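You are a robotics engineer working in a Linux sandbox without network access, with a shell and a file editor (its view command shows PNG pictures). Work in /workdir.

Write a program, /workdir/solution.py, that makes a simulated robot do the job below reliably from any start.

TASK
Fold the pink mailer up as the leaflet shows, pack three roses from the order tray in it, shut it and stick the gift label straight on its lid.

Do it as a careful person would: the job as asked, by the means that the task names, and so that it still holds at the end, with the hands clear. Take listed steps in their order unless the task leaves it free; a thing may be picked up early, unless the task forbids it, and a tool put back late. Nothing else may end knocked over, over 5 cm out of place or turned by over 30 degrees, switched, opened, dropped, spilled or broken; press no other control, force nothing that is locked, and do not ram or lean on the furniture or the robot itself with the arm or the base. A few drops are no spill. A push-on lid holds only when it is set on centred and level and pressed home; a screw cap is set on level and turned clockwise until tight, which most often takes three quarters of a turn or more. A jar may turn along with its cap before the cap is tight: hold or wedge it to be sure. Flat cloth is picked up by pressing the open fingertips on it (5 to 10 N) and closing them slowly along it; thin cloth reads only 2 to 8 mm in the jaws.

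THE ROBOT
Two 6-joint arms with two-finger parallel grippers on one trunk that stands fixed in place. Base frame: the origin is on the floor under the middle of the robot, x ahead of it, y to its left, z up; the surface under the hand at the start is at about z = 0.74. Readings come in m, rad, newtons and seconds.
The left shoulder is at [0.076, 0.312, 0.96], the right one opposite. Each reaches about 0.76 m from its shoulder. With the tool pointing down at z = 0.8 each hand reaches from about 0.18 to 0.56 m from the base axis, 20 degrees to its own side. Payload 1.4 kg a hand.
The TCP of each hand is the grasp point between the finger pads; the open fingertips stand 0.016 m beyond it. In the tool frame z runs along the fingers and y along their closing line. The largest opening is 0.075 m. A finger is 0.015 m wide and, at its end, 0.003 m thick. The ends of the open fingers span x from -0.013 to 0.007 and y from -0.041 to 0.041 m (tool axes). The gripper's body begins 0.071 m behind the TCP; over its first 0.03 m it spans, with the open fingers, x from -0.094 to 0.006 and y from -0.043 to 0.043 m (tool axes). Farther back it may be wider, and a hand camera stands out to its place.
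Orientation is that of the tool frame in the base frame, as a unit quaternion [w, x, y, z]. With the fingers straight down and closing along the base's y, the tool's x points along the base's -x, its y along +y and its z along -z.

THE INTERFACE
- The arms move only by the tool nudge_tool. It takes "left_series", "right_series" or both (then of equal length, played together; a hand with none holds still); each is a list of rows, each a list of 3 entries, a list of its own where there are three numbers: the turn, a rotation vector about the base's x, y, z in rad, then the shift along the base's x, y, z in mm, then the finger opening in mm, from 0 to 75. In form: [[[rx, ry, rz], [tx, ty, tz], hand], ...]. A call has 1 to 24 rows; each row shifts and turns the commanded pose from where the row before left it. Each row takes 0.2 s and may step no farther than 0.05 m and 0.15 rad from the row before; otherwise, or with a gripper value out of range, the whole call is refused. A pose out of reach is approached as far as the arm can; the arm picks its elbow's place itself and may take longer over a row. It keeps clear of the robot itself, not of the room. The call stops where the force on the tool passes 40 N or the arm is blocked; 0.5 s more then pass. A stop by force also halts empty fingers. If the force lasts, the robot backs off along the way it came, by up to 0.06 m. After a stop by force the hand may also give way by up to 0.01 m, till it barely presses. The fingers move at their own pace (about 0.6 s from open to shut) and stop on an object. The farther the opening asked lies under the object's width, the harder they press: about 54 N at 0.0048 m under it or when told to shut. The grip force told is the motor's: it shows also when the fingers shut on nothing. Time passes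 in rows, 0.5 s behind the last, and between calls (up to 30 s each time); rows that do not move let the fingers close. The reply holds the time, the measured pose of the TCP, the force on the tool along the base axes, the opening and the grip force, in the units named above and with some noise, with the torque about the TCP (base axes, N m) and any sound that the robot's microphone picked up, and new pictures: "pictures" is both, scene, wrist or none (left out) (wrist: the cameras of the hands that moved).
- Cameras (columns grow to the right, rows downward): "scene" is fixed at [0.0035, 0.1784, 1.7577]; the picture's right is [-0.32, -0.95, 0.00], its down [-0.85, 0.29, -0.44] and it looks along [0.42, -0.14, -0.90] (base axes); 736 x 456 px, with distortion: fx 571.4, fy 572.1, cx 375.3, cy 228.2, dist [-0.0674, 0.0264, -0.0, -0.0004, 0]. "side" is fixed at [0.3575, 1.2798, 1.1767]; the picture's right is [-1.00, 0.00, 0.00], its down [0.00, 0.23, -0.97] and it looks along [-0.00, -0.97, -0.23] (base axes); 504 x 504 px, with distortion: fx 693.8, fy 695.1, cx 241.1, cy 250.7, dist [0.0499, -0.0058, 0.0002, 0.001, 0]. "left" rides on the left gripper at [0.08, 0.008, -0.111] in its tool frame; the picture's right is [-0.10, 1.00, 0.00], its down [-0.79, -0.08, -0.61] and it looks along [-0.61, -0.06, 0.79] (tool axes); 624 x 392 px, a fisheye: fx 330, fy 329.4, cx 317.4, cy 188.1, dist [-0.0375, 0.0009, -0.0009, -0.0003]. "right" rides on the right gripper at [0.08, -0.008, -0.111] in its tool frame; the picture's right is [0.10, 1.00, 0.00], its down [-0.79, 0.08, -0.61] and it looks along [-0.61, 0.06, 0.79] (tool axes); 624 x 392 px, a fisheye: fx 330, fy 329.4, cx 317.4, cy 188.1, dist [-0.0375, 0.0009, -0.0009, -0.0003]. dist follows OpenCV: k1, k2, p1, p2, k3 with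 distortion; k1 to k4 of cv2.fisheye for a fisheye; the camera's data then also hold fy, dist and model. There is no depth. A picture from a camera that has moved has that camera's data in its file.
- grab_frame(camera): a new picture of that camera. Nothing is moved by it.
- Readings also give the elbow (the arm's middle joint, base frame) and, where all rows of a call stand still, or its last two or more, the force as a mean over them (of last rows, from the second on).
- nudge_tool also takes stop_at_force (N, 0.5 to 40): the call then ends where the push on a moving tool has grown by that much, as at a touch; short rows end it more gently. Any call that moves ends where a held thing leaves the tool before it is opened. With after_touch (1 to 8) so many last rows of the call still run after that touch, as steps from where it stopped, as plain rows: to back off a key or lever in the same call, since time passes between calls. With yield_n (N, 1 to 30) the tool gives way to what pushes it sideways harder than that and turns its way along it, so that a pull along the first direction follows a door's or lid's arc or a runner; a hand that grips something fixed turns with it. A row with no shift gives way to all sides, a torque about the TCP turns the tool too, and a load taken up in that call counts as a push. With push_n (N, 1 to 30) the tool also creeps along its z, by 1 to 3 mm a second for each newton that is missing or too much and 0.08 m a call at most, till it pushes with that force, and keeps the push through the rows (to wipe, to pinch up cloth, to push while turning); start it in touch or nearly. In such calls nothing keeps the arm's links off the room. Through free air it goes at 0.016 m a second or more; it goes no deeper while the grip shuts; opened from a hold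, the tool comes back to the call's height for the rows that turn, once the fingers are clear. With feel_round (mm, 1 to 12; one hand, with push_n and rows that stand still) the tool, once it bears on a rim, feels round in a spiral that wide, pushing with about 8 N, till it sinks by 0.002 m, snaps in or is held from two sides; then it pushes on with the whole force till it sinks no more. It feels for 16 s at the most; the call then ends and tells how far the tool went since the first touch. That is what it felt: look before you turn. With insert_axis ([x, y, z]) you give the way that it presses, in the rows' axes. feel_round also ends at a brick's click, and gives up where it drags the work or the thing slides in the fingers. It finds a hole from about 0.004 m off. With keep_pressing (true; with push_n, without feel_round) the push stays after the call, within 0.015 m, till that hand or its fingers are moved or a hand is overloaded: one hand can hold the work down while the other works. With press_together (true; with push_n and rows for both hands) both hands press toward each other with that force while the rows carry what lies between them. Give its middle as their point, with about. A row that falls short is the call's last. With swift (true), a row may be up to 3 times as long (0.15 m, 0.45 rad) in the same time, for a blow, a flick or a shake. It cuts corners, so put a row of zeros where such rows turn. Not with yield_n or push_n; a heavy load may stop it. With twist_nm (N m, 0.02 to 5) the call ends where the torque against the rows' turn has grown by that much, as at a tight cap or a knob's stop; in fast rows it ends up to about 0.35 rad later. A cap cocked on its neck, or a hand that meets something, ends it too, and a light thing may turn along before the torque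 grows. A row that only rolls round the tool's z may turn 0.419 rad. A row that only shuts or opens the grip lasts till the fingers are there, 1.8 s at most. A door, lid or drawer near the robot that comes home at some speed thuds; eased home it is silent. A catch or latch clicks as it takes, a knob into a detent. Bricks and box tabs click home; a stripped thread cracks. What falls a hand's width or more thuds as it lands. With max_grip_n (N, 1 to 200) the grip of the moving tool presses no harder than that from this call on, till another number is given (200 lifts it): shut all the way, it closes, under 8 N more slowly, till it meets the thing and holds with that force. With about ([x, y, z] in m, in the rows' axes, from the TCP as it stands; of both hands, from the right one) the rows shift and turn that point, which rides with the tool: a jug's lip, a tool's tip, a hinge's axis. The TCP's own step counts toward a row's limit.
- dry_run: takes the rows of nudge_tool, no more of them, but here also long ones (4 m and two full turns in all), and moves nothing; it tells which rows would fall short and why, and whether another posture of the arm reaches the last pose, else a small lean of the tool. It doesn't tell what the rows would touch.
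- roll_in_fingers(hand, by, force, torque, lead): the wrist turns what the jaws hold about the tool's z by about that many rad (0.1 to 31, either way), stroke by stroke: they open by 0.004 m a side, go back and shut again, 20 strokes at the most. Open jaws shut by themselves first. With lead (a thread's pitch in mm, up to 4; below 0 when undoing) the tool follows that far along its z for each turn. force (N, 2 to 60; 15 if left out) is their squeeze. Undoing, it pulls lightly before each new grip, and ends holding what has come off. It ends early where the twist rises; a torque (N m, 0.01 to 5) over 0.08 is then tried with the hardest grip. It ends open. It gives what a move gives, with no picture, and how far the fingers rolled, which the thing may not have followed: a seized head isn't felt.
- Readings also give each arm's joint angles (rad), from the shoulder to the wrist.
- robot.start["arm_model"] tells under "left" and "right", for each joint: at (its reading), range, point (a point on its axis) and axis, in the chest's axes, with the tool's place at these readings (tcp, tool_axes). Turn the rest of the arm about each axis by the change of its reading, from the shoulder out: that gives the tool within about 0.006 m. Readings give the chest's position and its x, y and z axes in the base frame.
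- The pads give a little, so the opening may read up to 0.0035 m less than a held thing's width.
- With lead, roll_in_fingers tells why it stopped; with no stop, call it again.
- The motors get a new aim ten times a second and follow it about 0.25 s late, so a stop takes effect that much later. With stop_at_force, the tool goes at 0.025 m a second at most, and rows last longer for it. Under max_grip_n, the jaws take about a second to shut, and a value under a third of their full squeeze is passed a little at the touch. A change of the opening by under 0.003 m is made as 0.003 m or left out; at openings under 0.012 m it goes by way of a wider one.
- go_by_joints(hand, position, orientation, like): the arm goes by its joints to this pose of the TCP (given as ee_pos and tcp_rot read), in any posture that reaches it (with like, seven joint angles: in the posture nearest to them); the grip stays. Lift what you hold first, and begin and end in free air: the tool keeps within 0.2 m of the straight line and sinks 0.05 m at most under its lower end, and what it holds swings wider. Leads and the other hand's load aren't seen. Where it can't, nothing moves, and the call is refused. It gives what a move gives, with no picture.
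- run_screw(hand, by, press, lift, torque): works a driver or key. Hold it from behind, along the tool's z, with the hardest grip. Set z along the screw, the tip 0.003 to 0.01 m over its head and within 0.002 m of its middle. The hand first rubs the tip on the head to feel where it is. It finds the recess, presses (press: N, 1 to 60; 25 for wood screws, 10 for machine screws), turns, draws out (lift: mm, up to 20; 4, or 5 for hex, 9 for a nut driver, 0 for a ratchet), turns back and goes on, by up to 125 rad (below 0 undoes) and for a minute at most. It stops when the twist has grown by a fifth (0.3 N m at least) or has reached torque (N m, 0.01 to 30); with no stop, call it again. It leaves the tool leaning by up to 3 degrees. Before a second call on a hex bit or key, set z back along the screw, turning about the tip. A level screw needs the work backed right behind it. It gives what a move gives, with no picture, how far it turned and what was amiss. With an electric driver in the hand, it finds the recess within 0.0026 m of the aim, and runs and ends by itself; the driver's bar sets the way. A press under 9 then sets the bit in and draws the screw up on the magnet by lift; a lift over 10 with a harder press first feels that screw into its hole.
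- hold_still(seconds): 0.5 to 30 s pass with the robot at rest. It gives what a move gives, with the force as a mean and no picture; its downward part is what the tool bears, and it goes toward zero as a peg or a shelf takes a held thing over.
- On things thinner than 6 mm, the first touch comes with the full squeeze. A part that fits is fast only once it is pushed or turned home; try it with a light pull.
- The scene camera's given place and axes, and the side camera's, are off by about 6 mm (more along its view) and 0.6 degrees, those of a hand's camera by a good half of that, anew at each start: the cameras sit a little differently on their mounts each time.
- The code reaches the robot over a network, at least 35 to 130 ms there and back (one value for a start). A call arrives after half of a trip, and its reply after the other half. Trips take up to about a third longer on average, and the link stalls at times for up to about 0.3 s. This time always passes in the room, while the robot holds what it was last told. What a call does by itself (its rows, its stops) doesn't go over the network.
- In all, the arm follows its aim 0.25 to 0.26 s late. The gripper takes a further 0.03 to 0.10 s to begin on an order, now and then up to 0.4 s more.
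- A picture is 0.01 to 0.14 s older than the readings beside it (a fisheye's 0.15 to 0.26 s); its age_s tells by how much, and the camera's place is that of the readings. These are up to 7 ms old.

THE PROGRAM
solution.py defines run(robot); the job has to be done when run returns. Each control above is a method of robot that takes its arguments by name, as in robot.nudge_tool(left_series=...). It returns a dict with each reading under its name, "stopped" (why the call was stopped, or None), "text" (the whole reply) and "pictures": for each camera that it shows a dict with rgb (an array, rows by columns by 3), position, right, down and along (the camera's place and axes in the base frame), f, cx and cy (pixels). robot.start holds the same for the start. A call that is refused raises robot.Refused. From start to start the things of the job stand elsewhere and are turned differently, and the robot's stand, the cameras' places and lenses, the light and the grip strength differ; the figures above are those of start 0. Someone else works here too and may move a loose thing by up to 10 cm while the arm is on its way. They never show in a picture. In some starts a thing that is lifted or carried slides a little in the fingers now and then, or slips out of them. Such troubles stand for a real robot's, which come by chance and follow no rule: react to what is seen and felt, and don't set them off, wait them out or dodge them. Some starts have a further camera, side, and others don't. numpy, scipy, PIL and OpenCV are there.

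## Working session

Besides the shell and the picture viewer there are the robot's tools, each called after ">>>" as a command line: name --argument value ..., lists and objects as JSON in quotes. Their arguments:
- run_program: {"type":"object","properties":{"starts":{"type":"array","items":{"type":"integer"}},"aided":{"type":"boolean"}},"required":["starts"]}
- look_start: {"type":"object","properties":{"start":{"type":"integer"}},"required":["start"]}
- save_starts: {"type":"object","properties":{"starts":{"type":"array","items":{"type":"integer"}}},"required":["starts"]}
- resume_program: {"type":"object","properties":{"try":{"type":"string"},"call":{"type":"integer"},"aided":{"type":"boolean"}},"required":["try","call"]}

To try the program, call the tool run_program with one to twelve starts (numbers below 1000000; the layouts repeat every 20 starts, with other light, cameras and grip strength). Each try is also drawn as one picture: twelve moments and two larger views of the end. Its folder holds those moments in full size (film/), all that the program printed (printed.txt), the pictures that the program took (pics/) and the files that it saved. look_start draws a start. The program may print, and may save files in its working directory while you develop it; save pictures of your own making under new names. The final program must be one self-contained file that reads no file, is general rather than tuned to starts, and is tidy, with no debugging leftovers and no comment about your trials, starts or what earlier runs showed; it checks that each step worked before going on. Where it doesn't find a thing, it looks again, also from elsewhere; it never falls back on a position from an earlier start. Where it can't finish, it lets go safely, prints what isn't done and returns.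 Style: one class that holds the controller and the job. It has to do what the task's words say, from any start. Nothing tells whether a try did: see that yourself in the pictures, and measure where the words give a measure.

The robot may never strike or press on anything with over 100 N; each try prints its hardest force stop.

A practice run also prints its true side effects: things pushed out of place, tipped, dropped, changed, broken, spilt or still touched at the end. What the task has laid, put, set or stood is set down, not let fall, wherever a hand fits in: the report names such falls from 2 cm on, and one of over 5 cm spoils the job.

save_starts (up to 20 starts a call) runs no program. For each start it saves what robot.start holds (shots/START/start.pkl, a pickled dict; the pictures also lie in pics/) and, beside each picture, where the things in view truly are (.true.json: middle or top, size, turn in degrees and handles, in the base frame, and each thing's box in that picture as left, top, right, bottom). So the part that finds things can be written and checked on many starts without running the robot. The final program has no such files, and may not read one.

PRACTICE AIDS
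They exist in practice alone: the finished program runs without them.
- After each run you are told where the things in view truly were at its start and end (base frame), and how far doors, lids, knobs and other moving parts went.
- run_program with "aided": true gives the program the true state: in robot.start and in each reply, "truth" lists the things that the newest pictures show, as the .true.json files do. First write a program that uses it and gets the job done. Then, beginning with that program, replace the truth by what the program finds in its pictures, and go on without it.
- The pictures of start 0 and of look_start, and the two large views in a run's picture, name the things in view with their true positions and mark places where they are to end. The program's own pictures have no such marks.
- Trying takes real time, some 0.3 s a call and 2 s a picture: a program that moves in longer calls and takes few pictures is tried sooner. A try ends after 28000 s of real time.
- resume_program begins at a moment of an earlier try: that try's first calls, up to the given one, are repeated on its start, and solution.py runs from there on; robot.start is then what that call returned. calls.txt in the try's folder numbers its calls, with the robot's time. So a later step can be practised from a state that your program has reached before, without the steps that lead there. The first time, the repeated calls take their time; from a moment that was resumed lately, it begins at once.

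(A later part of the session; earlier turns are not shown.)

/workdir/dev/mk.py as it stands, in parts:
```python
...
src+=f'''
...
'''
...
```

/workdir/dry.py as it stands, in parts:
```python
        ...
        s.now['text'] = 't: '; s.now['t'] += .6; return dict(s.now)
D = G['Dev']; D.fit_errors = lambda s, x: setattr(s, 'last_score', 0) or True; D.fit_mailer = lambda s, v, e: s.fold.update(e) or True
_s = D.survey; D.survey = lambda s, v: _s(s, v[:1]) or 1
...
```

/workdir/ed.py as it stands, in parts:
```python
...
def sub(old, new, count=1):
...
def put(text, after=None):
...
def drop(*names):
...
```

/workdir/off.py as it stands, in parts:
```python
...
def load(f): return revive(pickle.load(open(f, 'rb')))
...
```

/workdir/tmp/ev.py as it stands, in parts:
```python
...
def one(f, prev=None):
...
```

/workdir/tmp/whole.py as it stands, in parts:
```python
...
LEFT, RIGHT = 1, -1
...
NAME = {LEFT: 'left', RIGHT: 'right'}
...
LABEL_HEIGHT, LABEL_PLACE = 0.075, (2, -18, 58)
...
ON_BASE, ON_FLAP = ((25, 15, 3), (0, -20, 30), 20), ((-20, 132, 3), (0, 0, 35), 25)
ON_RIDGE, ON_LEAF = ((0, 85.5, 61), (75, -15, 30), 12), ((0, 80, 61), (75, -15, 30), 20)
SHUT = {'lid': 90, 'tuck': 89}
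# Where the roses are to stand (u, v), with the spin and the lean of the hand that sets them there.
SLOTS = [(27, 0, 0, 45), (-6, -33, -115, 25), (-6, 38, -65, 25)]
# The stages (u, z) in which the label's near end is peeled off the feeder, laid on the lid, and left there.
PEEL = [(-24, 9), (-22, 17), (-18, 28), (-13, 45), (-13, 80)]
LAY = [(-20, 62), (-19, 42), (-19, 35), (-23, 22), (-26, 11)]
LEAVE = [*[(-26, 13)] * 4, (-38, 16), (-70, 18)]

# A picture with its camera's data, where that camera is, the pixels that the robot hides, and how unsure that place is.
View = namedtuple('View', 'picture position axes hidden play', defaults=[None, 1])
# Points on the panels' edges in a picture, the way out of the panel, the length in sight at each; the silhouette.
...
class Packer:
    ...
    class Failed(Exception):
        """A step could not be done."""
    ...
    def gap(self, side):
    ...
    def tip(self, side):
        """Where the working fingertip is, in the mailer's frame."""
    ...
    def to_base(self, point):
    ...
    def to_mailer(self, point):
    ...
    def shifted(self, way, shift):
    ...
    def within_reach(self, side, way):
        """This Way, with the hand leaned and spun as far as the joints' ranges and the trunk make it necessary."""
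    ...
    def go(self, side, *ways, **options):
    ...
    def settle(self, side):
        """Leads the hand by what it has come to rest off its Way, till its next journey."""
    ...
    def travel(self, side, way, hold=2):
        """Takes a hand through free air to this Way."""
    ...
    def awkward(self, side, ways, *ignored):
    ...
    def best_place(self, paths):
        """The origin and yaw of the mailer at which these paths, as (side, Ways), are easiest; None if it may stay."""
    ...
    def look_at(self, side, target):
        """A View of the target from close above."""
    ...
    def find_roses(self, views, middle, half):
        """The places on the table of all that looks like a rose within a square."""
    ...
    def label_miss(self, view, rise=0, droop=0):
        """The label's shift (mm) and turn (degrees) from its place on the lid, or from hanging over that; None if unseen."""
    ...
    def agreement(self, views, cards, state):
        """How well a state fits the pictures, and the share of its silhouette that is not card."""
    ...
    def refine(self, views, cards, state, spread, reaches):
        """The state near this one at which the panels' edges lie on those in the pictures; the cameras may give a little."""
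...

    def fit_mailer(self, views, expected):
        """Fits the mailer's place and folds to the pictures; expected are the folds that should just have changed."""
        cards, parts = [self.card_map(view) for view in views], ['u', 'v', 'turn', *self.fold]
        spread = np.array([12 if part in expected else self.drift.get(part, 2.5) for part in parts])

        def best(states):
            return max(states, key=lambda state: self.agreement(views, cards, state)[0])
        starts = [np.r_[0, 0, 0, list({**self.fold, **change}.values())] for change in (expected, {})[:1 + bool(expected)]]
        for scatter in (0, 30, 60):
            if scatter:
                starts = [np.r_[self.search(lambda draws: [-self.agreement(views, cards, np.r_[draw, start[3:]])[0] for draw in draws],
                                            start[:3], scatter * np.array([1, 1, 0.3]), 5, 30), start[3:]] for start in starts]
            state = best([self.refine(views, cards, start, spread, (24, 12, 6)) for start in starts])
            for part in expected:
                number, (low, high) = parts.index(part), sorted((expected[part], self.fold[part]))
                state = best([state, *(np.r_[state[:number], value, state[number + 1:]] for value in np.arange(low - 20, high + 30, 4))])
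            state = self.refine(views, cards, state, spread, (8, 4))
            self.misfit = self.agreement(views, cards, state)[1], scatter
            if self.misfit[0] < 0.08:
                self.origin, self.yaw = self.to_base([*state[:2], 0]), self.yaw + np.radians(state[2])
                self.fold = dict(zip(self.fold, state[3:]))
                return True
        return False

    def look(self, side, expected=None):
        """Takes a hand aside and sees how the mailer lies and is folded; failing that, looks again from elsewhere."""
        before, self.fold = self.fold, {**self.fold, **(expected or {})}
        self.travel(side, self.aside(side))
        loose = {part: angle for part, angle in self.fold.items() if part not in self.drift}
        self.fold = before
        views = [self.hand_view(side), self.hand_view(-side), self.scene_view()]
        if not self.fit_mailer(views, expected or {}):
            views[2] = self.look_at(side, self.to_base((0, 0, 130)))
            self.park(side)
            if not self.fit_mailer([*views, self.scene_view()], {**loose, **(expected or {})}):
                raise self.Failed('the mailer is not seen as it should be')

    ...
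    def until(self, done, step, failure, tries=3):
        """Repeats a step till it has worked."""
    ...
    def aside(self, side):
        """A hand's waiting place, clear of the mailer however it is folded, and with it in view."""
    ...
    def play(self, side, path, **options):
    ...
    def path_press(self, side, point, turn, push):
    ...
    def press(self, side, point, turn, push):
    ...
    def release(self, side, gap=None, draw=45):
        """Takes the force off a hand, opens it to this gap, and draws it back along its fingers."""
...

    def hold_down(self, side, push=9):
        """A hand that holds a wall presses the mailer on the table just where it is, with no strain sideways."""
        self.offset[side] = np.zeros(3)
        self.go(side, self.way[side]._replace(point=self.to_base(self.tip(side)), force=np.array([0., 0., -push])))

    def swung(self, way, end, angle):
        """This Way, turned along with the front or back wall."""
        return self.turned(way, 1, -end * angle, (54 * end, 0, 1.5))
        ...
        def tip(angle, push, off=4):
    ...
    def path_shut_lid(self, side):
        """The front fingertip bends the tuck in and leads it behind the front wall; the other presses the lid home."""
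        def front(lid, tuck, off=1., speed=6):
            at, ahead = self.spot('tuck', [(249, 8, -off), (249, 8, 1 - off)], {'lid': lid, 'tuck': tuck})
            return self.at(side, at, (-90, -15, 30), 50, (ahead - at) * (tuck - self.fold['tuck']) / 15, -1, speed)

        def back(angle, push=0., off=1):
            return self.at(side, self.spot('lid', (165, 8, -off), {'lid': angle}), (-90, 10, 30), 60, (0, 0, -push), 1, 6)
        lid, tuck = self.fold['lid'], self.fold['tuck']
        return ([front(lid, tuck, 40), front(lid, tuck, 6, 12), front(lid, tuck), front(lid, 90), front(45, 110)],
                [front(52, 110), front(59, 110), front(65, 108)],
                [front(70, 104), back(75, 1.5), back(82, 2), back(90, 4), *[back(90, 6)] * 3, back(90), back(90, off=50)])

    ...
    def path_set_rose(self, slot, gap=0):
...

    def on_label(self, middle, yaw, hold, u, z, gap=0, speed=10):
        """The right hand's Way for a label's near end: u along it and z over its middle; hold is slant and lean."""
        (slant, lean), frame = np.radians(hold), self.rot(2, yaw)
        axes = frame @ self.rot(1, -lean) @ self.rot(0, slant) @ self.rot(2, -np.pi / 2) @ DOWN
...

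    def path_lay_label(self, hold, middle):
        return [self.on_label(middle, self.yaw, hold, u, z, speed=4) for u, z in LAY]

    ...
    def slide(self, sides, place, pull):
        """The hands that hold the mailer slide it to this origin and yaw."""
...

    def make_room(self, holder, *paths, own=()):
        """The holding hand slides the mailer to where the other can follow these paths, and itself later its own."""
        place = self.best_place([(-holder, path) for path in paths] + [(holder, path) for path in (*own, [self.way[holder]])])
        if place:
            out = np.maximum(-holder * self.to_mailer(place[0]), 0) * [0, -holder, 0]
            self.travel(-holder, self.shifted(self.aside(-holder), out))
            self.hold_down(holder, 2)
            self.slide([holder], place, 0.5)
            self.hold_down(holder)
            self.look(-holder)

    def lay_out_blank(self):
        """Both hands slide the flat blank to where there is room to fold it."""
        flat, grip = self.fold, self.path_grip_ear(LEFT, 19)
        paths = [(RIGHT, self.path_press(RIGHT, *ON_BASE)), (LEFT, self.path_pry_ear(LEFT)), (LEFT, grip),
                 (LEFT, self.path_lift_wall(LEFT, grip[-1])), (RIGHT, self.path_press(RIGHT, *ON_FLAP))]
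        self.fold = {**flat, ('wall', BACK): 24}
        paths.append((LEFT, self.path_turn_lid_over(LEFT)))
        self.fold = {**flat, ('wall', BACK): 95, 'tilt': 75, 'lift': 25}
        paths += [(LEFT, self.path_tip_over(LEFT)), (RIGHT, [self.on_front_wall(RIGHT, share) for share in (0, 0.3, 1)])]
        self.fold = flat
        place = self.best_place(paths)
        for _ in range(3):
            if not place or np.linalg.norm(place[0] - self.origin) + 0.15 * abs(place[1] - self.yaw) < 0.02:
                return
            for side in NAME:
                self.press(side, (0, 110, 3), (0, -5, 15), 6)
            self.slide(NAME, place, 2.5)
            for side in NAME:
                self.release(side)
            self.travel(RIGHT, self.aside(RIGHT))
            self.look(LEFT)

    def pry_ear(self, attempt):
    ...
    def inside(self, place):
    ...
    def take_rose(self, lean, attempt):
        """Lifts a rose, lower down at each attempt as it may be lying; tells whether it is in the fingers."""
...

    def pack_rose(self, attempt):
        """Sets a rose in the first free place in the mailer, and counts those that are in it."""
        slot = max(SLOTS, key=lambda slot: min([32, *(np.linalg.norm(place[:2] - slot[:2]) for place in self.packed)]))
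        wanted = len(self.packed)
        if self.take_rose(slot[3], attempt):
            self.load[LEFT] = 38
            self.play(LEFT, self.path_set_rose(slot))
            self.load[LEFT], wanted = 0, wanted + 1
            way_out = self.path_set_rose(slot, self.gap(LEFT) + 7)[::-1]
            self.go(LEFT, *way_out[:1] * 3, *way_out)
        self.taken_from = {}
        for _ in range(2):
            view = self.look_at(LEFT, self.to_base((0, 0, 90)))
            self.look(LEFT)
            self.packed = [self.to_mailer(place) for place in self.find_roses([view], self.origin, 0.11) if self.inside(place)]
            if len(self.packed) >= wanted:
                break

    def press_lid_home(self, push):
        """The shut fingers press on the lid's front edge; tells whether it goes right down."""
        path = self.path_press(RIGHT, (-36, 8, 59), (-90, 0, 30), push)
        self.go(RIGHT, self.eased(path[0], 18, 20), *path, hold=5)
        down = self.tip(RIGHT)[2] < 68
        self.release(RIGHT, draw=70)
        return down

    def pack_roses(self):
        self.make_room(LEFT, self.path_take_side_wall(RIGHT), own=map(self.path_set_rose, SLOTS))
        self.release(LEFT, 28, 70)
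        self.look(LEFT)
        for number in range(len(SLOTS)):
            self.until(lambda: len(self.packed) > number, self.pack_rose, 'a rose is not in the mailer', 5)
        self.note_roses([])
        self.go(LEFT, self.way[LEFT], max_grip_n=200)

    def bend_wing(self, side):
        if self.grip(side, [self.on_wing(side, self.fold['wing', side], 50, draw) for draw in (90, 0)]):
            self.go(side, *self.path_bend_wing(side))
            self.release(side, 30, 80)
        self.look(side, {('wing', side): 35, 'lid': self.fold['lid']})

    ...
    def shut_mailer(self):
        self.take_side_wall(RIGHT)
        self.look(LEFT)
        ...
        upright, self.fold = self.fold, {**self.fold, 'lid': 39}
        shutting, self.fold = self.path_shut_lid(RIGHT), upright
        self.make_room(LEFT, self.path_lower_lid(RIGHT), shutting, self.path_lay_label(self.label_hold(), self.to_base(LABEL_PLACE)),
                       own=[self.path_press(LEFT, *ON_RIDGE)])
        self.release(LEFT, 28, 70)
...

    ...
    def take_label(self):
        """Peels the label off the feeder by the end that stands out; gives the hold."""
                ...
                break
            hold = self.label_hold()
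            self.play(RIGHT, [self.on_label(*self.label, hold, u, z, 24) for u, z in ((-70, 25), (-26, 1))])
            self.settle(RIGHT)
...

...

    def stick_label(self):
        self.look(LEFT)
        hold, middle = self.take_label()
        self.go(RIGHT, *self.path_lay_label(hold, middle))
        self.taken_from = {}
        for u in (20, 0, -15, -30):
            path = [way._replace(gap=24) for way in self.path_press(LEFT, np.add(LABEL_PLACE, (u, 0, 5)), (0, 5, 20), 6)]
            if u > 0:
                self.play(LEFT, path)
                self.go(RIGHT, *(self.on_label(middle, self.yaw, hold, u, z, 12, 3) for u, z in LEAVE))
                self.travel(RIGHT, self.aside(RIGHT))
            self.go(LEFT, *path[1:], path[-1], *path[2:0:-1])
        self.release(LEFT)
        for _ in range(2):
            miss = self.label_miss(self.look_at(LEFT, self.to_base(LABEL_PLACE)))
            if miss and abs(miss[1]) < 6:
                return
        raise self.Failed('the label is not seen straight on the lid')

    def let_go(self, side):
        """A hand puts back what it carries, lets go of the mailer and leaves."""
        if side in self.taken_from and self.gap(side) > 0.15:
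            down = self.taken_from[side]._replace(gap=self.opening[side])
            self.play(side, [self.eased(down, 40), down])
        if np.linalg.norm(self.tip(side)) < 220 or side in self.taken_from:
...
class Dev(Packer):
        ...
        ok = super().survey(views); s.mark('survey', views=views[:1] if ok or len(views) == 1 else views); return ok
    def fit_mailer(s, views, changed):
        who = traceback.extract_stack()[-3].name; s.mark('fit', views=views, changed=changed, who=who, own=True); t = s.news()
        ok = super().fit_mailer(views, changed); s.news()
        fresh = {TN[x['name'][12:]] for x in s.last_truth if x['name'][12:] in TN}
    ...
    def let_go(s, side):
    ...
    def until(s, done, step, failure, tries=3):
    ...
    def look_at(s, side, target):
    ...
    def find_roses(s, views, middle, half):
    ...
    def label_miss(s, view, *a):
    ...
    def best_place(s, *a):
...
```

```bash
cd /workdir && cp -r src old/src_ctx12 2>/dev/null; cat > tmp/e.py <<'E'
from ed import *
sub("ON_RIDGE, ON_LEAF = ((0, 85.5, 61), (75, -15, 30), 12),", "ON_RIDGE, ON_LEAF = ((0, 85.5, 61), (75, -15, 30), 20),")
sub("""# Where the roses are to stand (u, v), with the spin and the lean of the hand that sets them there.
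SLOTS = [(27, 0, 0, 45), (-6, -33, -115, 25), (-6, 38, -65, 25)]
""", """# Where the roses are to stand (u, v), with the spin and the lean of the hand that sets them there.
SLOTS = [(24, 0, 0, 46), (-6, -43, -100, 23), (-4, 43, -92, 27)]
SPARE_SLOTS = [(24, -30, -5, 48), (24, 30, 5, 48), (-14, 0, 0, 25)]
""")
put('''
    def hold_down(self, side, push=9):
        """A hand that holds a wall presses the mailer on the table just where it is, as hard as it can without leaning."""
        self.offset[side], here = np.zeros(3), self.way[side]._replace(point=self.to_base(self.tip(side)))
        self.go(side, min((here._replace(force=np.array([0., 0., -force])) for force in range(push, 1, -1)),
                          key=lambda way: np.linalg.norm(self.within_reach(side, way).axes - way.axes)))
''')
put('''
    def make_room(self, holder, *paths, own=()):
        """The holding hand slides the mailer to where the other can follow these paths, and itself later its own."""
        holding = [self.way[holder]._replace(point=self.way[holder].point - [back, 0, 0]) for back in (0, 0.015)]
        place = self.best_place([(-holder, path) for path in paths] + [(holder, path) for path in (*own, holding)])
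        if place:
            out = np.maximum(-holder * self.to_mailer(place[0]), 0) * [0, -holder, 0]
            self.travel(-holder, self.shifted(self.aside(-holder), out))
            self.hold_down(holder, 2)
            self.slide([holder], place, 0.5)
            self.hold_down(holder)
            self.look(-holder)

    def push_to(self, place, point):
        """Both hands press on the mailer at this point and slide it to this place, if there is one."""
        for _ in range(3):
            if not place or np.linalg.norm(place[0] - self.origin) + 0.15 * abs(place[1] - self.yaw) < 0.02:
                return
            for side in NAME:
                self.press(side, point, (0, -5, 15), 6)
            self.slide(NAME, place, 2.5)
            for side in NAME:
                self.release(side)
            self.travel(RIGHT, self.aside(RIGHT))
            self.look(LEFT)
''')
sub('''        place = self.best_place(paths)
        for _ in range(3):
            if not place or np.linalg.norm(place[0] - self.origin) + 0.15 * abs(place[1] - self.yaw) < 0.02:
                return
            for side in NAME:
                self.press(side, (0, 110, 3), (0, -5, 15), 6)
            self.slide(NAME, place, 2.5)
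            for side in NAME:
                self.release(side)
            self.travel(RIGHT, self.aside(RIGHT))
            self.look(LEFT)
''', '''        self.push_to(self.best_place(paths), (0, 110, 3))
''')
put('''
    def pack_rose(self, attempt):
        """Sets a rose in the first free place in the mailer, or back if it does not go in; counts those that are in."""
        slot = max(SLOTS + SPARE_SLOTS,
                   key=lambda slot: min([42, *(np.linalg.norm(place[:2] - slot[:2]) for place in self.packed)]))
        wanted = len(self.packed)
        if self.take_rose(slot[3], attempt):
            self.load[LEFT] = 38
            self.play(LEFT, self.path_set_rose(slot))
            down = self.tip(LEFT)[2] < 38
            way_out = self.path_set_rose(slot, down * (self.gap(LEFT) + 7))[::-1]
            self.go(LEFT, *way_out[:1] * 3, *way_out)
            if not down:
                self.let_go(LEFT)
            self.load[LEFT], wanted = 0, wanted + down
        self.taken_from = {}
        for _ in range(2):
            view = self.look_at(LEFT, self.to_base((0, 0, 90)))
            self.look(LEFT)
            self.packed = [self.to_mailer(place) for place in self.find_roses([view], self.origin, 0.11) if self.inside(place)]
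            if len(self.packed) >= wanted:
                break

    def shut_lid(self, _):
        self.press(LEFT, *ON_RIDGE)
        self.look(RIGHT)
        self.until(lambda: self.fold['lid'] > 25, self.lower_lid, 'the lid does not come down')
        bending, leading, pressing = self.path_shut_lid(RIGHT)
        self.play(RIGHT, bending)
        for _ in range(2):
            self.settle(RIGHT)
        self.go(RIGHT, *leading)
        self.offset[RIGHT] = np.zeros(3)
        self.go(RIGHT, *pressing)
        down = any(map(self.press_lid_home, (7, 11, 15)))
        self.release(LEFT)
        self.travel(LEFT, self.aside(LEFT))
        self.look(RIGHT, SHUT)
        if self.fold['lid'] > 75 and not down:
            raise self.Failed('the lid does not go right down')
''')
sub("shutting, self.fold = self.path_shut_lid(RIGHT), upright", "shutting, self.fold = sum(self.path_shut_lid(RIGHT), []), upright")
sub("""shutting, self.path_lay_label(self.label_hold(), self.to_base(LABEL_PLACE)),
                       own=""", "shutting, own=")
sub('''the other presses the lid home."""''', '''the other presses the lid down."""''')
put('''
    def path_label(self, hold, middle, stages=LAY, gap=0):
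        """The right hand's Ways for these stages over the lid."""
        return [self.on_label(middle, self.yaw, hold, u, z, gap, 4) for u, z in stages]

    def path_press_label(self, u, v):
        return self.path_press(LEFT, np.add(LABEL_PLACE, (u, v, 1)), (0, 0, 30), 8)

    def label_hold(self, stages=()):
        """The hold on the label that is easiest at the feeder, and in these stages over the lid."""
        def cost(hold):
            ways = [self.on_label(*self.label, hold, u, z) for u, z in ((-70, 25), PEEL[0], PEEL[-1])]
            ways += self.path_label(hold, self.to_base(LABEL_PLACE), stages)
            return self.awkward(RIGHT, ways, 'feeder', 'label') + abs(hold[0] - 25) + 3 * abs(hold[1] - 60)
        return min(product(range(-20, 41, 5), range(45, 71, 5)), key=cost)
''', 'on_label')
drop('path_lay_label')
sub("hold = self.label_hold()\n", "hold = self.label_hold(LAY + LEAVE)\n")
put('''
    def stick_label(self):
        laying = self.path_label(self.label_hold(), self.to_base(LABEL_PLACE), LAY + LEAVE)
        self.push_to(self.best_place([(RIGHT, laying), (LEFT, self.path_press_label(28, -15))]), (0, 78, 60))
        self.look(LEFT)
        hold, middle = self.take_label()
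        self.go(RIGHT, *self.path_label(hold, middle))
        self.settle(RIGHT)
        self.taken_from = {}
        self.travel(LEFT, self.path_press_label(*DABS[0])[0])
        for dab in DABS:
            path = self.path_press_label(*dab)
            self.go(LEFT, *path[1:], hold=3)
            if dab == DABS[1]:
                self.go(RIGHT, *self.path_label(hold, middle, LEAVE, 12))
                self.travel(RIGHT, self.aside(RIGHT))
            self.go(LEFT, *path[2:0:-1])
        self.release(LEFT)
        for _ in range(2):
            miss = self.label_miss(self.look_at(LEFT, self.to_base(LABEL_PLACE)))
            if miss and abs(miss[1]) < 6:
                return
        raise self.Failed('the label is not seen straight on the lid')
''')
sub("path_lay_label", "path_label", 0)
sub("""LEAVE = [*[(-26, 13)] * 4, (-38, 16), (-70, 18)]
""", """LEAVE = [*[(-26, 13)] * 4, (-38, 16), (-70, 18)]
# Where (u, v from its middle) the label is pressed on; at the second place it is held while the other hand leaves.
DABS = [(26, 0), (13, 0), (0, 0), (-14, 0), (-28, 0), (-28, 15), (-28, -15), (28, -15), (28, 15)]
""")
sub("def fit_mailer(self, views, expected):", "def fit_mailer(self, views, expected, tolerance):")
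sub('''        for scatter in (0, 30, 60):
            if scatter:''', '''        found = []
        for scatter, limit in ((0, 0.08), (30, 0.08), (60, tolerance)):
            if scatter:''')
sub('''                state = best([state, *(np.r_[state[:number], value, state[number + 1:]] for value in np.arange(low - 20, high + 30, 4))])
            state = self.refine(views, cards, state, spread, (8, 4))
            self.misfit = self.agreement(views, cards, state)[1], scatter
            if self.misfit[0] < 0.08:''', '''                state = best([state, *(np.r_[state[:number], value, state[number + 1:]]
                                       for value in np.arange(low - 20 - scatter / 2, high + 30 + scatter / 2, 4))])
            found.append(self.refine(views, cards, state, spread, (8, 4)))
            state = best(found)
            self.misfit = self.agreement(views, cards, state)[1], scatter
            if self.misfit[0] < limit:''')
sub("if not self.fit_mailer(views, expected or {}):", "if not self.fit_mailer(views, expected or {}, 0.08):")
sub("{**loose, **(expected or {})}):", "{**loose, **(expected or {})}, 0.15):")
sub("def fit_mailer(s, views, changed):", "def fit_mailer(s, views, changed, *a):")
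sub("ok = super().fit_mailer(views, changed);", "ok = super().fit_mailer(views, changed, *a);")
E
PYTHONPATH=. python3 tmp/e.py; sed -i 's/lambda s, v, e: s.fold/lambda s, v, e, t: s.fold/' dry.py; grep -n "fit_mailer" tmp/ev.py; python3 mk.py y2 && T=3800 python3 dry.py 12 | cut -c1-120
```

```text
19:    t = time.time(); ok = b.fit_mailer(m['views'], m['changed']); t = time.time() - t
.5 
511 bend_tuck r [98,-27,146] d=[1,-2,0] F=[0,1,0] g=2.5 
513 bend_tuck r [76,-27,181] d=[0,-2,0] F=[0,1,0] g=2.5 
514 release r [45,-55,216] d=[-2,-2,-2] F=[0,1,0] g=40.0 
place [403,-41,-2] [393,-98,-16] [1874,19]
522 hold_down l [-82,127,-13] d=[-8,7,-6] F=[0,1,0] g=2.5 
523 slide l [-59,79,-13] d=[-7,2,-5] F=[0,1,0] g=2.5 
524 hold_down l [-117,135,-36] d=[-36,15,-24] F=[0,1,0] g=2.5 box=[34,111,-16]
532 play r [73,-106,115] d=[-1,2,-1] F=[0,1,0] g=50.0 
533 grip r [73,-106,115] d=[-1,2,-1] F=[0,1,0] g=2.5 
535 bend_wing r [54,-103,119] d=[-1,-2,-1] F=[0,1,0] g=2.5 
536 release r [35,-147,184] d=[-1,-1,0] F=[0,1,0] g=30.0 
545 play r [70,-39,107] d=[-2,1,-1] F=[0,1,0] g=2.5 
547 pinch_wing r [74,-172,107] d=[0,-2,-1] F=[0,1,0] g=70.0 
place [393,-98,-16] [391,-96,-23] [679,4]
555 hold_down l [-124,140,-41] d=[-7,5,-5] F=[0,1,0] g=2.5 
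556 slide l [-106,155,-41] d=[-5,6,-4] F=[0,1,0] g=2.5 
557 hold_down l [-153,151,-58] d=[-30,10,-17] F=[0,1,0] g=2.5 box=[22,114,-9]
564 release l [-148,143,25] d=[-2,-1,0] F=[0,1,0] g=28.0 
572 play l [-1,84,68] d=[-1,-2,-1] F=[0,1,0] g=2.5 
573 press l [-76,127,-33] d=[-76,41,-94] F=[0,1,0] g=2.5 
583 play r [54,-10,155] d=[1,-2,0] F=[0,1,0] g=2.5 
591 play r [-11,-12,111] d=[14,-4,-1] F=[0,1,0] g=50.0 
592 settle r [-22,-8,113] d=[3,0,1] F=[0,1,0] g=50.0 
593 shut_lid r [-33,-4,84] d=[6,4,4] F=[0,1,0] g=50.0 
595 shut_lid r [12,-9,117] d=[0,-1,2] F=[0,1,0] g=59.0 
596 press_lid_home r [-51,-33,38] d=[-15,-25,-21] F=[0,1,0] g=2.5 
597 release r [-36,-45,120] d=[0,-2,0] F=[0,1,0] g=2.5 
598 release l [-12,109,100] d=[-1,2,2] F=[0,1,0] g=2.5 
===== shut_mailer 605 895.2000000000581
place [391,-96,-23] [434,-67,12] [5005,24]
607 play l [-1,77,67] d=[-1,-1,-1] F=[0,1,0] g=2.5 
608 press l [-11,85,36] d=[-11,7,-24] F=[0,1,0] g=2.5 
610 play r [-1,-78,67] d=[-1,0,-1] F=[0,1,0] g=2.5 
611 press r [-9,-91,47] d=[-9,-13,-13] F=[0,1,0] g=2.5 
612 slide l [-44,131,35] d=[-28,23,-25] F=[0,1,0] g=2.5 
612 slide r [83,-16,46] d=[12,5,-14] F=[0,1,0] g=2.5 
613 release l [-3,91,106] d=[1,1,3] F=[0,1,0] g=2.5 box=[35,61,-44]
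614 release r [-3,-91,106] d=[1,-2,3] F=[0,1,0] g=2.5 
634 play r [31,-270,72] d=[-2,3,-4] F=[0,1,0] g=24.0 
635 settle r [32,-274,77] d=[-1,-2,1] F=[0,1,0] g=24.0 
636 take_label r [33,-275,82] d=[-1,-1,1] F=[0,1,0] g=2.5 
637 take_label r [45,-278,156] d=[0,1,1] F=[0,1,0] g=2.5 
643 aim_label r [-23,-21,118] d=[-2,1,-2] F=[0,1,0] g=2.5 
648 stick_label r [-27,-21,69] d=[0,1,0] F=[0,1,0] g=2.5 
650 stick_label l [13,12,12] d=[-15,30,-47] F=[0,1,0] g=2.5 
651 stick_label l [26,-19,72] d=[-2,-1,5] F=[0,1,0] g=2.5 
652 stick_label l [1,12,13] d=[-14,30,-46] F=[0,1,0] g=2.5 
653 stick_label r [-71,-21,77] d=[0,1,1] F=[0,1,0] g=12.0 
656 stick_label l [14,-19,71] d=[-1,-1,4] F=[0,1,0] g=2.5 
657 stick_label l [-12,13,13] d=[-14,31,-46] F=[0,1,0] g=2.5 
658 stick_label l [1,-19,71] d=[-1,-1,4] F=[0,1,0] g=2.5 
659 stick_label l [-26,14,14] d=[-14,32,-45] F=[0,1,0] g=2.5 
660 stick_label l [-13,-19,71] d=[-1,-1,4] F=[0,1,0] g=2.5 
661 stick_label l [-40,14,15] d=[-14,32,-44] F=[0,1,0] g=2.5 
662 stick_label l [-27,-19,71] d=[-1,-1,4] F=[0,1,0] g=2.5 
663 stick_label l [-37,30,17] d=[-11,33,-42] F=[0,1,0] g=2.5 
664 stick_label l [-24,-2,71] d=[2,1,4] F=[0,1,0] g=2.5 
665 stick_label l [-40,0,13] d=[-14,33,-46] F=[0,1,0] g=2.5 
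666 stick_label l [-27,-34,71] d=[-1,-1,4] F=[0,1,0] g=2.5 
667 stick_label l [19,0,10] d=[-11,33,-49] F=[0,1,0] g=2.5 
668 stick_label l [32,-32,72] d=[2,1,5] F=[0,1,0] g=2.5 
669 stick_label l [18,28,14] d=[-12,31,-45] F=[0,1,0] g=2.5 
670 stick_label l [32,-2,72] d=[2,1,5] F=[0,1,0] g=2.5 
671 release l [31,22,109] d=[1,2,3] F=[0,1,0] g=2.5 
===== stick_label 675 1022.2000000000816
676 release l [34,49,204] d=[1,1,4] F=[0,1,0] g=22.5 
end t 1033.2000000000833 cpu 32
```

>>> run_program --starts '[60,61,63,64,65,66,67,68,69,70,76,77]' --aided true

```text
start 60: the program ran to its end; ended at 1428 s after 688 calls; force stops 0; side effects: none; picture: runs/092_start60/film.png
truly, at the start (base frame, m): pink mailer middle [0.305, -0.104, 0.741], turned -70.0 degrees; rose middle [0.549, 0.34, 0.769], turned -79.0 degrees; pink mailer inside top [0.308, -0.103, 0.743], turned -70.0 degrees; rose middle [0.47, 0.244, 0.769], turned 141.0 degrees; rose middle [0.476, 0.32, 0.769], turned -149.0 degrees; gift label middle [0.432, -0.339, 0.815], turned -123.0 degrees; pink mailer back wall middle [0.382, -0.076, 0.741], turned to -0.0 degrees (shut 90.0, open 0.0); pink mailer front wall middle [0.227, -0.132, 0.741], turned to -0.0 degrees (shut 90.0, open 0.0); pink mailer right outer wall middle [0.344, -0.214, 0.741], turned to 0.0 degrees (shut 90.0, open 0.0); pink mailer right back ear middle [0.418, -0.179, 0.741], turned to 0.0 degrees (shut 90.0, open 0.0); pink mailer left outer wall middle [0.265, 0.006, 0.741], turned to 0.0 degrees (shut 90.0, open 0.0); pink mailer right front ear middle [0.265, -0.234, 0.741], turned to -0.0 degrees (shut 90.0, open 0.0); pink mailer right wall top middle [0.355, -0.244, 0.741], turned to -0.0 degrees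 (shut 90.0, open 0.0); pink mailer left back ear middle [0.344, 0.026, 0.741], turned to 0.0 degrees (shut 90.0, open 0.0); pink mailer left front ear middle [0.192, -0.029, 0.741], turned to -0.0 degrees (shut 90.0, open 0.0); pink mailer lid middle [0.459, -0.049, 0.741], turned to -0.0 degrees (shut 90.0, open 0.0)
truly, at the end (base frame, m): pink mailer middle [0.375, -0.008, 0.741], turned -84.0 degrees; rose middle [0.4, -0.008, 0.768], turned -96.0 degrees; pink mailer inside top [0.379, -0.008, 0.743], turned -84.0 degrees; rose middle [0.372, -0.057, 0.768], turned 46.0 degrees; rose middle [0.374, 0.029, 0.768], turned 56.0 degrees; gift label middle [0.381, -0.028, 0.798], turned -86.0 degrees; label feeder middle [0.471, -0.364, 0.777], turned -123.0 degrees; order tray middle [0.495, 0.311, 0.746], turned -39.0 degrees; pink mailer right wall top middle [0.383, -0.093, 0.799], turned to 80.9 degrees (shut 90.0, open 0.0); pink mailer right front ear middle [0.353, -0.096, 0.769], turned to 89.5 degrees (shut 90.0, open 0.0)
truly, parts that move: pink mailer back wall turns from 90 (shut) to 0 (open) degrees: -0 at the start, -0 to 161.5 on the way, 91 at the end; pink mailer front wall turns from 90 (shut) to 0 (open) degrees: -0 at the start, -0.3 to 90.6 on the way, 89.4 at the end; pink mailer right outer wall turns from 90 (shut) to 0 (open) degrees: 0 at the start, -0.1 to 90.4 on the way, 89.6 at the end; pink mailer right back ear turns from 90 (shut) to 0 (open) degrees: 0 at the start, -75.1 to 144.8 on the way, 89.5 at the end; pink mailer left outer wall turns from 90 (shut) to 0 (open) degrees: 0 at the start, -0.2 to 90.4 on the way, 89.6 at the end; pink mailer right front ear turns from 90 (shut) to 0 (open) degrees: -0 at the start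, -0 to 166.9 on the way, 89.5 at the end; pink mailer right wall top turns from 90 (shut) to 0 (open) degrees: -0 at the start, -0 to 98.2 on the way, 80.9 at the end; pink mailer left back ear turns from 90 (shut) to 0 (open) degrees: 0 at the start, -75.4 to 145.9 on the way, 89.5 at the end

start 61: the program ran to its end; ended at 1365 s after 694 calls; force stops 0; side effects: none; picture: runs/092_start61/film.png
truly, at the start (base frame, m): pink mailer middle [0.3, 0.02, 0.741], turned -75.0 degrees; rose middle [0.296, 0.306, 0.769], turned 100.0 degrees; pink mailer inside top [0.304, 0.021, 0.743], turned -75.0 degrees; rose middle [0.37, 0.325, 0.769], turned 30.0 degrees; rose middle [0.376, 0.401, 0.769], turned -40.0 degrees; gift label middle [0.436, -0.343, 0.815], turned -60.0 degrees; pink mailer front wall middle [0.22, -0.001, 0.741], turned to -0.0 degrees (shut 90.0, open 0.0); pink mailer right front ear middle [0.249, -0.106, 0.741], turned to -0.0 degrees (shut 90.0, open 0.0); pink mailer left inner wall middle [0.254, 0.194, 0.741], turned to -0.0 degrees (shut 90.0, open 0.0); order tray middle [0.353, 0.339, 0.746], turned 140.0 degrees; pink mailer right outer wall middle [0.33, -0.093, 0.741], turned to 0.0 degrees (shut 90.0, open 0.0); pink mailer left wall top middle [0.262, 0.164, 0.741], turned to -0.0 degrees (shut 90.0, open 0.0); pink mailer right wall top middle [0.338, -0.124, 0.741], turned to -0.0 degrees (shut 90.0, open 0.0); pink mailer back wall middle [0.38, 0.041, 0.741], turned to -0.0 degrees (shut 90.0, open 0.0); pink mailer right back ear middle [0.406, -0.064, 0.741], turned to 0.0 degrees (shut 90.0, open 0.0); pink mailer left outer wall middle [0.27, 0.133, 0.741], turned to 0.0 degrees (shut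 90.0, open 0.0)
truly, at the end (base frame, m): pink mailer middle [0.407, 0.024, 0.741], turned -86.0 degrees; rose middle [0.434, 0.023, 0.768], turned 6.0 degrees; pink mailer inside top [0.411, 0.024, 0.743], turned -86.0 degrees; rose middle [0.406, -0.015, 0.768], turned -65.0 degrees; rose middle [0.408, 0.063, 0.768], turned 78.0 degrees; gift label middle [0.408, 0.006, 0.798], turned -86.0 degrees; order tray middle [0.353, 0.339, 0.746], turned 140.0 degrees; label feeder middle [0.475, -0.321, 0.777], turned -60.0 degrees; pink mailer left wall top middle [0.4, 0.109, 0.799], turned to 84.1 degrees (shut 90.0, open 0.0); pink mailer left front ear middle [0.37, 0.106, 0.769], turned to 89.5 degrees (shut 90.0, open 0.0); pink mailer left outer wall middle [0.4, 0.112, 0.77], turned to 89.5 degrees (shut 90.0, open 0.0)
truly, parts that move: pink mailer front wall turns from 90 (shut) to 0 (open) degrees: -0 at the start, -0.3 to 89.7 on the way, 89.4 at the end; pink mailer right front ear turns from 90 (shut) to 0 (open) degrees: -0 at the start, -0 to 167.3 on the way, 89.5 at the end; pink mailer left inner wall turns from 90 (shut) to 0 (open) degrees: -0 at the start, -0 to 110.5 on the way, 95.2 at the end; pink mailer right outer wall turns from 90 (shut) to 0 (open) degrees: 0 at the start, -0.1 to 90.1 on the way, 89.6 at the end; pink mailer left wall top turns from 90 (shut) to 0 (open) degrees: -0 at the start, -0 to 98.1 on the way, 84.1 at the end; pink mailer right wall top turns from 90 (shut) to 0 (open) degrees: -0 at the start, -0 to 98.2 on the way, 81.5 at the end; pink mailer back wall turns from 90 (shut) to 0 (open) degrees: -0 at the start, -0 to 161.7 on the way, 91 at the end; pink mailer right back ear turns from 90 (shut) to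 0 (open) degrees: 0 at the start, -76 to 143.7 on the way, 89.5 at the end

start 63: the program ran to its end; ended at 1367 s after 683 calls; force stops 0; side effects: none; picture: runs/092_start63/film.png
truly, at the start (base frame, m): pink mailer middle [0.298, -0.082, 0.741], turned -71.0 degrees; rose middle [0.484, 0.173, 0.769], turned 171.0 degrees; pink mailer inside top [0.302, -0.081, 0.743], turned -71.0 degrees; rose middle [0.49, 0.249, 0.769], turned 101.0 degrees; rose middle [0.42, 0.279, 0.769], turned 31.0 degrees; gift label middle [0.41, -0.498, 0.815], turned -81.0 degrees; pink mailer right outer wall middle [0.335, -0.193, 0.741], turned to 0.0 degrees (shut 90.0, open 0.0); pink mailer right wall top middle [0.345, -0.224, 0.741], turned to -0.0 degrees (shut 90.0, open 0.0); pink mailer right back ear middle [0.41, -0.16, 0.741], turned to 0.0 degrees (shut 90.0, open 0.0); pink mailer right inner wall middle [0.355, -0.253, 0.741], turned to -0.0 degrees (shut 90.0, open 0.0); pink mailer right front ear middle [0.256, -0.211, 0.741], turned to -0.0 degrees (shut 90.0, open 0.0); pink mailer back wall middle [0.377, -0.056, 0.741], turned to -0.0 degrees (shut 90.0, open 0.0); pink mailer right lid wing middle [0.485, -0.123, 0.741], turned to 0.0 degrees (shut 90.0, open 0.0); pink mailer front wall middle [0.22, -0.109, 0.741], turned to -0.0 degrees (shut 90.0, open 0.0); pink mailer lid middle [0.453, -0.031, 0.741], turned to -0.0 degrees (shut 90.0, open 0.0); pink mailer left outer wall middle [0.261, 0.029, 0.741], turned to 0.0 degrees (shut 90.0, open 0.0)
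truly, at the end (base frame, m): pink mailer middle [0.438, -0.073, 0.741], turned -79.0 degrees; rose middle [0.462, -0.067, 0.768], turned 125.0 degrees; pink mailer inside top [0.442, -0.073, 0.743], turned -79.0 degrees; rose middle [0.447, -0.115, 0.768], turned 16.0 degrees; rose middle [0.425, -0.037, 0.768], turned -46.0 degrees; gift label middle [0.441, -0.09, 0.798], turned -79.0 degrees; label feeder middle [0.455, -0.491, 0.777], turned -81.0 degrees; order tray middle [0.471, 0.238, 0.746], turned -149.0 degrees; pink mailer right front ear middle [0.423, -0.163, 0.769], turned to 89.5 degrees (shut 90.0, open 0.0); pink mailer right wall top middle [0.453, -0.157, 0.799], turned to 80.7 degrees (shut 90.0, open 0.0); pink mailer right outer wall middle [0.454, -0.16, 0.77], turned to 89.6 degrees (shut 90.0, open 0.0); pink mailer right inner wall middle [0.453, -0.153, 0.772], turned to 98.5 degrees (shut 90.0, open 0.0); pink mailer right lid wing middle [0.452, -0.147, 0.776], turned to 96.6 degrees (shut 90.0, open 0.0); pink mailer right back ear middle [0.483, -0.151, 0.768], turned to 89.5 degrees (shut 90.0, open 0.0)
truly, parts that move: pink mailer right outer wall turns from 90 (shut) to 0 (open) degrees: 0 at the start, -0.1 to 90.4 on the way, 89.6 at the end; pink mailer right wall top turns from 90 (shut) to 0 (open) degrees: -0 at the start, -0 to 98.8 on the way, 80.7 at the end; pink mailer right back ear turns from 90 (shut) to 0 (open) degrees: 0 at the start, -75.9 to 145 on the way, 89.5 at the end; pink mailer right inner wall turns from 90 (shut) to 0 (open) degrees: -0 at the start, -0 to 110.4 on the way, 98.5 at the end; pink mailer right front ear turns from 90 (shut) to 0 (open) degrees: -0 at the start, -0 to 167.7 on the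 way, 89.5 at the end; pink mailer back wall turns from 90 (shut) to 0 (open) degrees: -0 at the start, -0 to 161.7 on the way, 91 at the end; pink mailer right lid wing turns from 90 (shut) to 0 (open) degrees: 0 at the start, -0.8 to 172 on the way, 96.6 at the end; pink mailer front wall turns from 90 (shut) to 0 (open) degrees: -0 at the start, -0.1 to 89.7 on the way, 89.4 at the end

start 64: the program ran to its end; ended at 1298 s after 659 calls; force stops 0; side effects: none; picture: runs/092_start64/film.png
truly, at the start (base frame, m): pink mailer middle [0.355, -0.01, 0.741], turned -70.0 degrees; rose middle [0.48, 0.237, 0.769], turned 153.0 degrees; pink mailer inside top [0.359, -0.009, 0.743], turned -70.0 degrees; rose middle [0.508, 0.308, 0.769], turned 83.0 degrees; rose middle [0.451, 0.358, 0.769], turned 13.0 degrees; gift label middle [0.436, -0.37, 0.815], turned -67.0 degrees; pink mailer right front ear middle [0.316, -0.14, 0.741], turned to -0.0 degrees (shut 90.0, open 0.0); pink mailer front wall middle [0.278, -0.038, 0.741], turned to -0.0 degrees (shut 90.0, open 0.0); pink mailer right outer wall middle [0.395, -0.121, 0.741], turned to 0.0 degrees (shut 90.0, open 0.0); pink mailer right wall top middle [0.406, -0.151, 0.741], turned to -0.0 degrees (shut 90.0, open 0.0); pink mailer right inner wall middle [0.417, -0.18, 0.741], turned to -0.0 degrees (shut 90.0, open 0.0); pink mailer right back ear middle [0.469, -0.085, 0.741], turned to 0.0 degrees (shut 90.0, open 0.0); pink mailer back wall middle [0.433, 0.018, 0.741], turned to -0.0 degrees (shut 90.0, open 0.0); pink mailer left inner wall middle [0.294, 0.159, 0.741], turned to -0.0 degrees (shut 90.0, open 0.0); pink mailer left front ear middle [0.242, 0.064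, 0.741], turned to -0.0 degrees (shut 90.0, open 0.0); pink mailer left wall top middle [0.305, 0.13, 0.741], turned to -0.0 degrees (shut 90.0, open 0.0)
truly, at the end (base frame, m): pink mailer middle [0.408, 0.026, 0.741], turned -86.0 degrees; rose middle [0.436, 0.028, 0.768], turned 137.0 degrees; pink mailer inside top [0.412, 0.026, 0.743], turned -86.0 degrees; rose middle [0.409, -0.016, 0.768], turned 59.0 degrees; rose middle [0.404, 0.068, 0.768], turned -64.0 degrees; gift label middle [0.411, 0.013, 0.798], turned -87.0 degrees; label feeder middle [0.478, -0.353, 0.777], turned -67.0 degrees; order tray middle [0.487, 0.303, 0.746], turned -167.0 degrees; pink mailer left wall top middle [0.403, 0.111, 0.799], turned to 81.5 degrees (shut 90.0, open 0.0); pink mailer left front ear middle [0.372, 0.109, 0.769], turned to 89.5 degrees (shut 90.0, open 0.0); pink mailer left outer wall middle [0.403, 0.115, 0.77], turned to 89.6 degrees (shut 90.0, open 0.0)
truly, parts that move: pink mailer right front ear turns from 90 (shut) to 0 (open) degrees: -0 at the start, -0 to 167.8 on the way, 89.5 at the end; pink mailer front wall turns from 90 (shut) to 0 (open) degrees: -0 at the start, -0 to 89.7 on the way, 89.4 at the end; pink mailer right outer wall turns from 90 (shut) to 0 (open) degrees: 0 at the start, -0.2 to 90.4 on the way, 89.6 at the end; pink mailer right wall top turns from 90 (shut) to 0 (open) degrees: -0 at the start, -0 to 98.5 on the way, 80.4 at the end; pink mailer right inner wall turns from 90 (shut) to 0 (open) degrees: -0 at the start, -0 to 109.4 on the way, 98.8 at the end; pink mailer right back ear turns from 90 (shut) to 0 (open) degrees: 0 at the start, -75.9 to 148.9 on the way, 89.5 at the end; pink mailer back wall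 turns from 90 (shut) to 0 (open) degrees: -0 at the start, -0 to 161.7 on the way, 91 at the end; pink mailer left inner wall turns from 90 (shut) to 0 (open) degrees: -0 at the start, -0 to 109.9 on the way, 97.7 at the end

start 65: the program ran to its end; ended at 1335 s after 676 calls; force stops 0; side effects: none; picture: runs/092_start65/film.png
truly, at the start (base frame, m): pink mailer middle [0.375, -0.074, 0.741], turned -93.0 degrees; rose middle [0.431, 0.299, 0.769], turned -173.0 degrees; pink mailer inside top [0.379, -0.074, 0.743], turned -93.0 degrees; rose middle [0.396, 0.232, 0.769], turned 117.0 degrees; rose middle [0.506, 0.288, 0.769], turned -103.0 degrees; gift label middle [0.42, -0.405, 0.815], turned -66.0 degrees; pink mailer front wall middle [0.293, -0.07, 0.741], turned to -0.0 degrees (shut 90.0, open 0.0); pink mailer right front ear middle [0.288, -0.178, 0.741], turned to -0.0 degrees (shut 90.0, open 0.0); pink mailer right outer wall middle [0.369, -0.191, 0.741], turned to 0.0 degrees (shut 90.0, open 0.0); order tray middle [0.441, 0.28, 0.746], turned -63.0 degrees; pink mailer left inner wall middle [0.385, 0.106, 0.741], turned to -0.0 degrees (shut 90.0, open 0.0); pink mailer left front ear middle [0.3, 0.039, 0.741], turned to -0.0 degrees (shut 90.0, open 0.0); pink mailer back wall middle [0.458, -0.079, 0.741], turned to -0.0 degrees (shut 90.0, open 0.0); pink mailer right wall top middle [0.367, -0.223, 0.741], turned to -0.0 degrees (shut 90.0, open 0.0); pink mailer left outer wall middle [0.381, 0.043, 0.741], turned to 0.0 degrees (shut 90.0, open 0.0); pink mailer left wall top middle [0.383, 0.074, 0.741], turned to -0.0 degrees (shut 90.0, open 0.0)
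truly, at the end (base frame, m): pink mailer middle [0.423, 0.011, 0.741], turned -88.0 degrees; rose middle [0.453, 0.013, 0.768], turned -90.0 degrees; pink mailer inside top [0.427, 0.011, 0.743], turned -88.0 degrees; rose middle [0.427, -0.033, 0.768], turned 82.0 degrees; rose middle [0.423, 0.052, 0.768], turned 106.0 degrees; gift label middle [0.427, -0.011, 0.798], turned -88.0 degrees; label feeder middle [0.461, -0.387, 0.777], turned -66.0 degrees; order tray middle [0.441, 0.28, 0.746], turned -63.0 degrees
truly, parts that move: pink mailer front wall turns from 90 (shut) to 0 (open) degrees: -0 at the start, -0.2 to 90.3 on the way, 89.3 at the end; pink mailer right front ear turns from 90 (shut) to 0 (open) degrees: -0 at the start, -0 to 168.2 on the way, 89.5 at the end; pink mailer right outer wall turns from 90 (shut) to 0 (open) degrees: 0 at the start, -0.1 to 90.4 on the way, 89.6 at the end; pink mailer left inner wall turns from 90 (shut) to 0 (open) degrees: -0 at the start, -0 to 106.9 on the way, 98.6 at the end; pink mailer left front ear turns from 90 (shut) to 0 (open) degrees: -0 at the start, -0 to 166 on the way, 89.5 at the end; pink mailer back wall turns from 90 (shut) to 0 (open) degrees: -0 at the start, -0 to 161 on the way, 91.1 at the end; pink mailer right wall top turns from 90 (shut) to 0 (open) degrees: -0 at the start, -0 to 98.7 on the way, 81.5 at the end; pink mailer left outer wall turns from 90 (shut) to 0 (open) degrees: 0 at the start, -0.7 to 90.4 on the way, 89.6 at the end

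start 66: the program ran to its end; ended at 1251 s after 641 calls; force stops 0; side effects: none; picture: runs/092_start66/film.png
truly, at the start (base frame, m): pink mailer middle [0.313, -0.102, 0.741], turned -105.0 degrees; rose middle [0.439, 0.246, 0.769], turned -149.0 degrees; pink mailer inside top [0.317, -0.103, 0.743], turned -105.0 degrees; rose middle [0.37, 0.277, 0.769], turned -79.0 degrees; rose middle [0.376, 0.353, 0.769], turned -9.0 degrees; gift label middle [0.389, -0.422, 0.815], turned -112.0 degrees; pink mailer back wall middle [0.393, -0.123, 0.741], turned to -0.0 degrees (shut 90.0, open 0.0); pink mailer front wall middle [0.233, -0.08, 0.741], turned to -0.0 degrees (shut 90.0, open 0.0); pink mailer right outer wall middle [0.283, -0.215, 0.741], turned to 0.0 degrees (shut 90.0, open 0.0); pink mailer left outer wall middle [0.343, 0.012, 0.741], turned to 0.0 degrees (shut 90.0, open 0.0); pink mailer left inner wall middle [0.359, 0.073, 0.741], turned to -0.0 degrees (shut 90.0, open 0.0); pink mailer right back ear middle [0.363, -0.227, 0.741], turned to 0.0 degrees (shut 90.0, open 0.0); pink mailer right front ear middle [0.207, -0.186, 0.741], turned to -0.0 degrees (shut 90.0, open 0.0); pink mailer left back ear middle [0.419, -0.017, 0.741], turned to 0.0 degrees (shut 90.0, open 0.0); pink mailer left front ear middle [0.262, 0.024, 0.741], turned to -0.0 degrees (shut 90.0, open 0.0); pink mailer left wall top middle [0.351, 0.042, 0.741], turned to -0.0 degrees (shut 90.0, open 0.0)
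truly, at the end (base frame, m): pink mailer middle [0.375, -0.059, 0.741], turned -108.0 degrees; rose middle [0.398, -0.068, 0.768], turned -151.0 degrees; pink mailer inside top [0.379, -0.06, 0.743], turned -108.0 degrees; rose middle [0.356, -0.099, 0.768], turned -59.0 degrees; rose middle [0.39, -0.025, 0.768], turned 172.0 degrees; gift label middle [0.389, -0.422, 0.815], turned -112.0 degrees; label feeder middle [0.431, -0.439, 0.777], turned -112.0 degrees; order tray middle [0.389, 0.288, 0.746], turned 31.0 degrees; pink mailer right wall top middle [0.348, -0.14, 0.799], turned to 79.7 degrees (shut 90.0, open 0.0); pink mailer right lid wing middle [0.349, -0.129, 0.812], turned to 96.8 degrees (shut 90.0, open 0.0); pink mailer right outer wall middle [0.347, -0.143, 0.77], turned to 89.6 degrees (shut 90.0, open 0.0); pink mailer right back ear middle [0.376, -0.149, 0.768], turned to 89.5 degrees (shut 90.0, open 0.0); pink mailer right inner wall middle [0.349, -0.136, 0.772], turned to 99.5 degrees (shut 90.0, open 0.0); pink mailer right front ear middle [0.32, -0.13, 0.768], turned to 89.5 degrees (shut 90.0, open 0.0)
truly, parts that move: pink mailer back wall turns from 90 (shut) to 0 (open) degrees: -0 at the start, -0 to 161.9 on the way, 91.1 at the end; pink mailer front wall turns from 90 (shut) to 0 (open) degrees: -0 at the start, -0 to 91.3 on the way, 90.6 at the end; pink mailer right outer wall turns from 90 (shut) to 0 (open) degrees: 0 at the start, -0.1 to 90.4 on the way, 89.6 at the end; pink mailer left outer wall turns from 90 (shut) to 0 (open) degrees: 0 at the start, -0.3 to 90.5 on the way, 89.6 at the end; pink mailer left inner wall turns from 90 (shut) to 0 (open) degrees: -0 at the start, -0 to 109.5 on the way, 98.7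 at the end; pink mailer right back ear turns from 90 (shut) to 0 (open) degrees: 0 at the start, -76.6 to 144.9 on the way, 89.5 at the end; pink mailer right front ear turns from 90 (shut) to 0 (open) degrees: -0 at the start, -0 to 167.3 on the way, 89.5 at the end; pink mailer left back ear turns from 90 (shut) to 0 (open) degrees: 0 at the start, -76.8 to 144.2 on the way, 89.5 at the end
Not done: shut the lid, stick the label on. Reason: the lid does not stay shut.

start 67: the program ran to its end; ended at 1352 s after 686 calls; force stops 0; side effects: none; picture: runs/092_start67/film.png
truly, at the start (base frame, m): pink mailer middle [0.29, -0.092, 0.741], turned -101.0 degrees; rose middle [0.49, 0.16, 0.769], turned 74.0 degrees; pink mailer inside top [0.294, -0.093, 0.743], turned -101.0 degrees; rose middle [0.45, 0.095, 0.769], turned 144.0 degrees; rose middle [0.441, 0.218, 0.769], turned 4.0 degrees; gift label middle [0.433, -0.478, 0.815], turned -96.0 degrees; pink mailer left inner wall middle [0.324, 0.085, 0.741], turned to -0.0 degrees (shut 90.0, open 0.0); pink mailer left wall top middle [0.318, 0.054, 0.741], turned to -0.0 degrees (shut 90.0, open 0.0); pink mailer left outer wall middle [0.312, 0.023, 0.741], turned to 0.0 degrees (shut 90.0, open 0.0); pink mailer right outer wall middle [0.268, -0.207, 0.741], turned to 0.0 degrees (shut 90.0, open 0.0); pink mailer back wall middle [0.371, -0.107, 0.741], turned to -0.0 degrees (shut 90.0, open 0.0); pink mailer right back ear middle [0.349, -0.214, 0.741], turned to 0.0 degrees (shut 90.0, open 0.0); pink mailer right wall top middle [0.262, -0.238, 0.741], turned to -0.0 degrees (shut 90.0, open 0.0); pink mailer left back ear middle [0.39, -0.001, 0.741], turned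 to 0.0 degrees (shut 90.0, open 0.0); pink mailer left front ear middle [0.23, 0.03, 0.741], turned to -0.0 degrees (shut 90.0, open 0.0); pink mailer front wall middle [0.209, -0.077, 0.741], turned to -0.0 degrees (shut 90.0, open 0.0)
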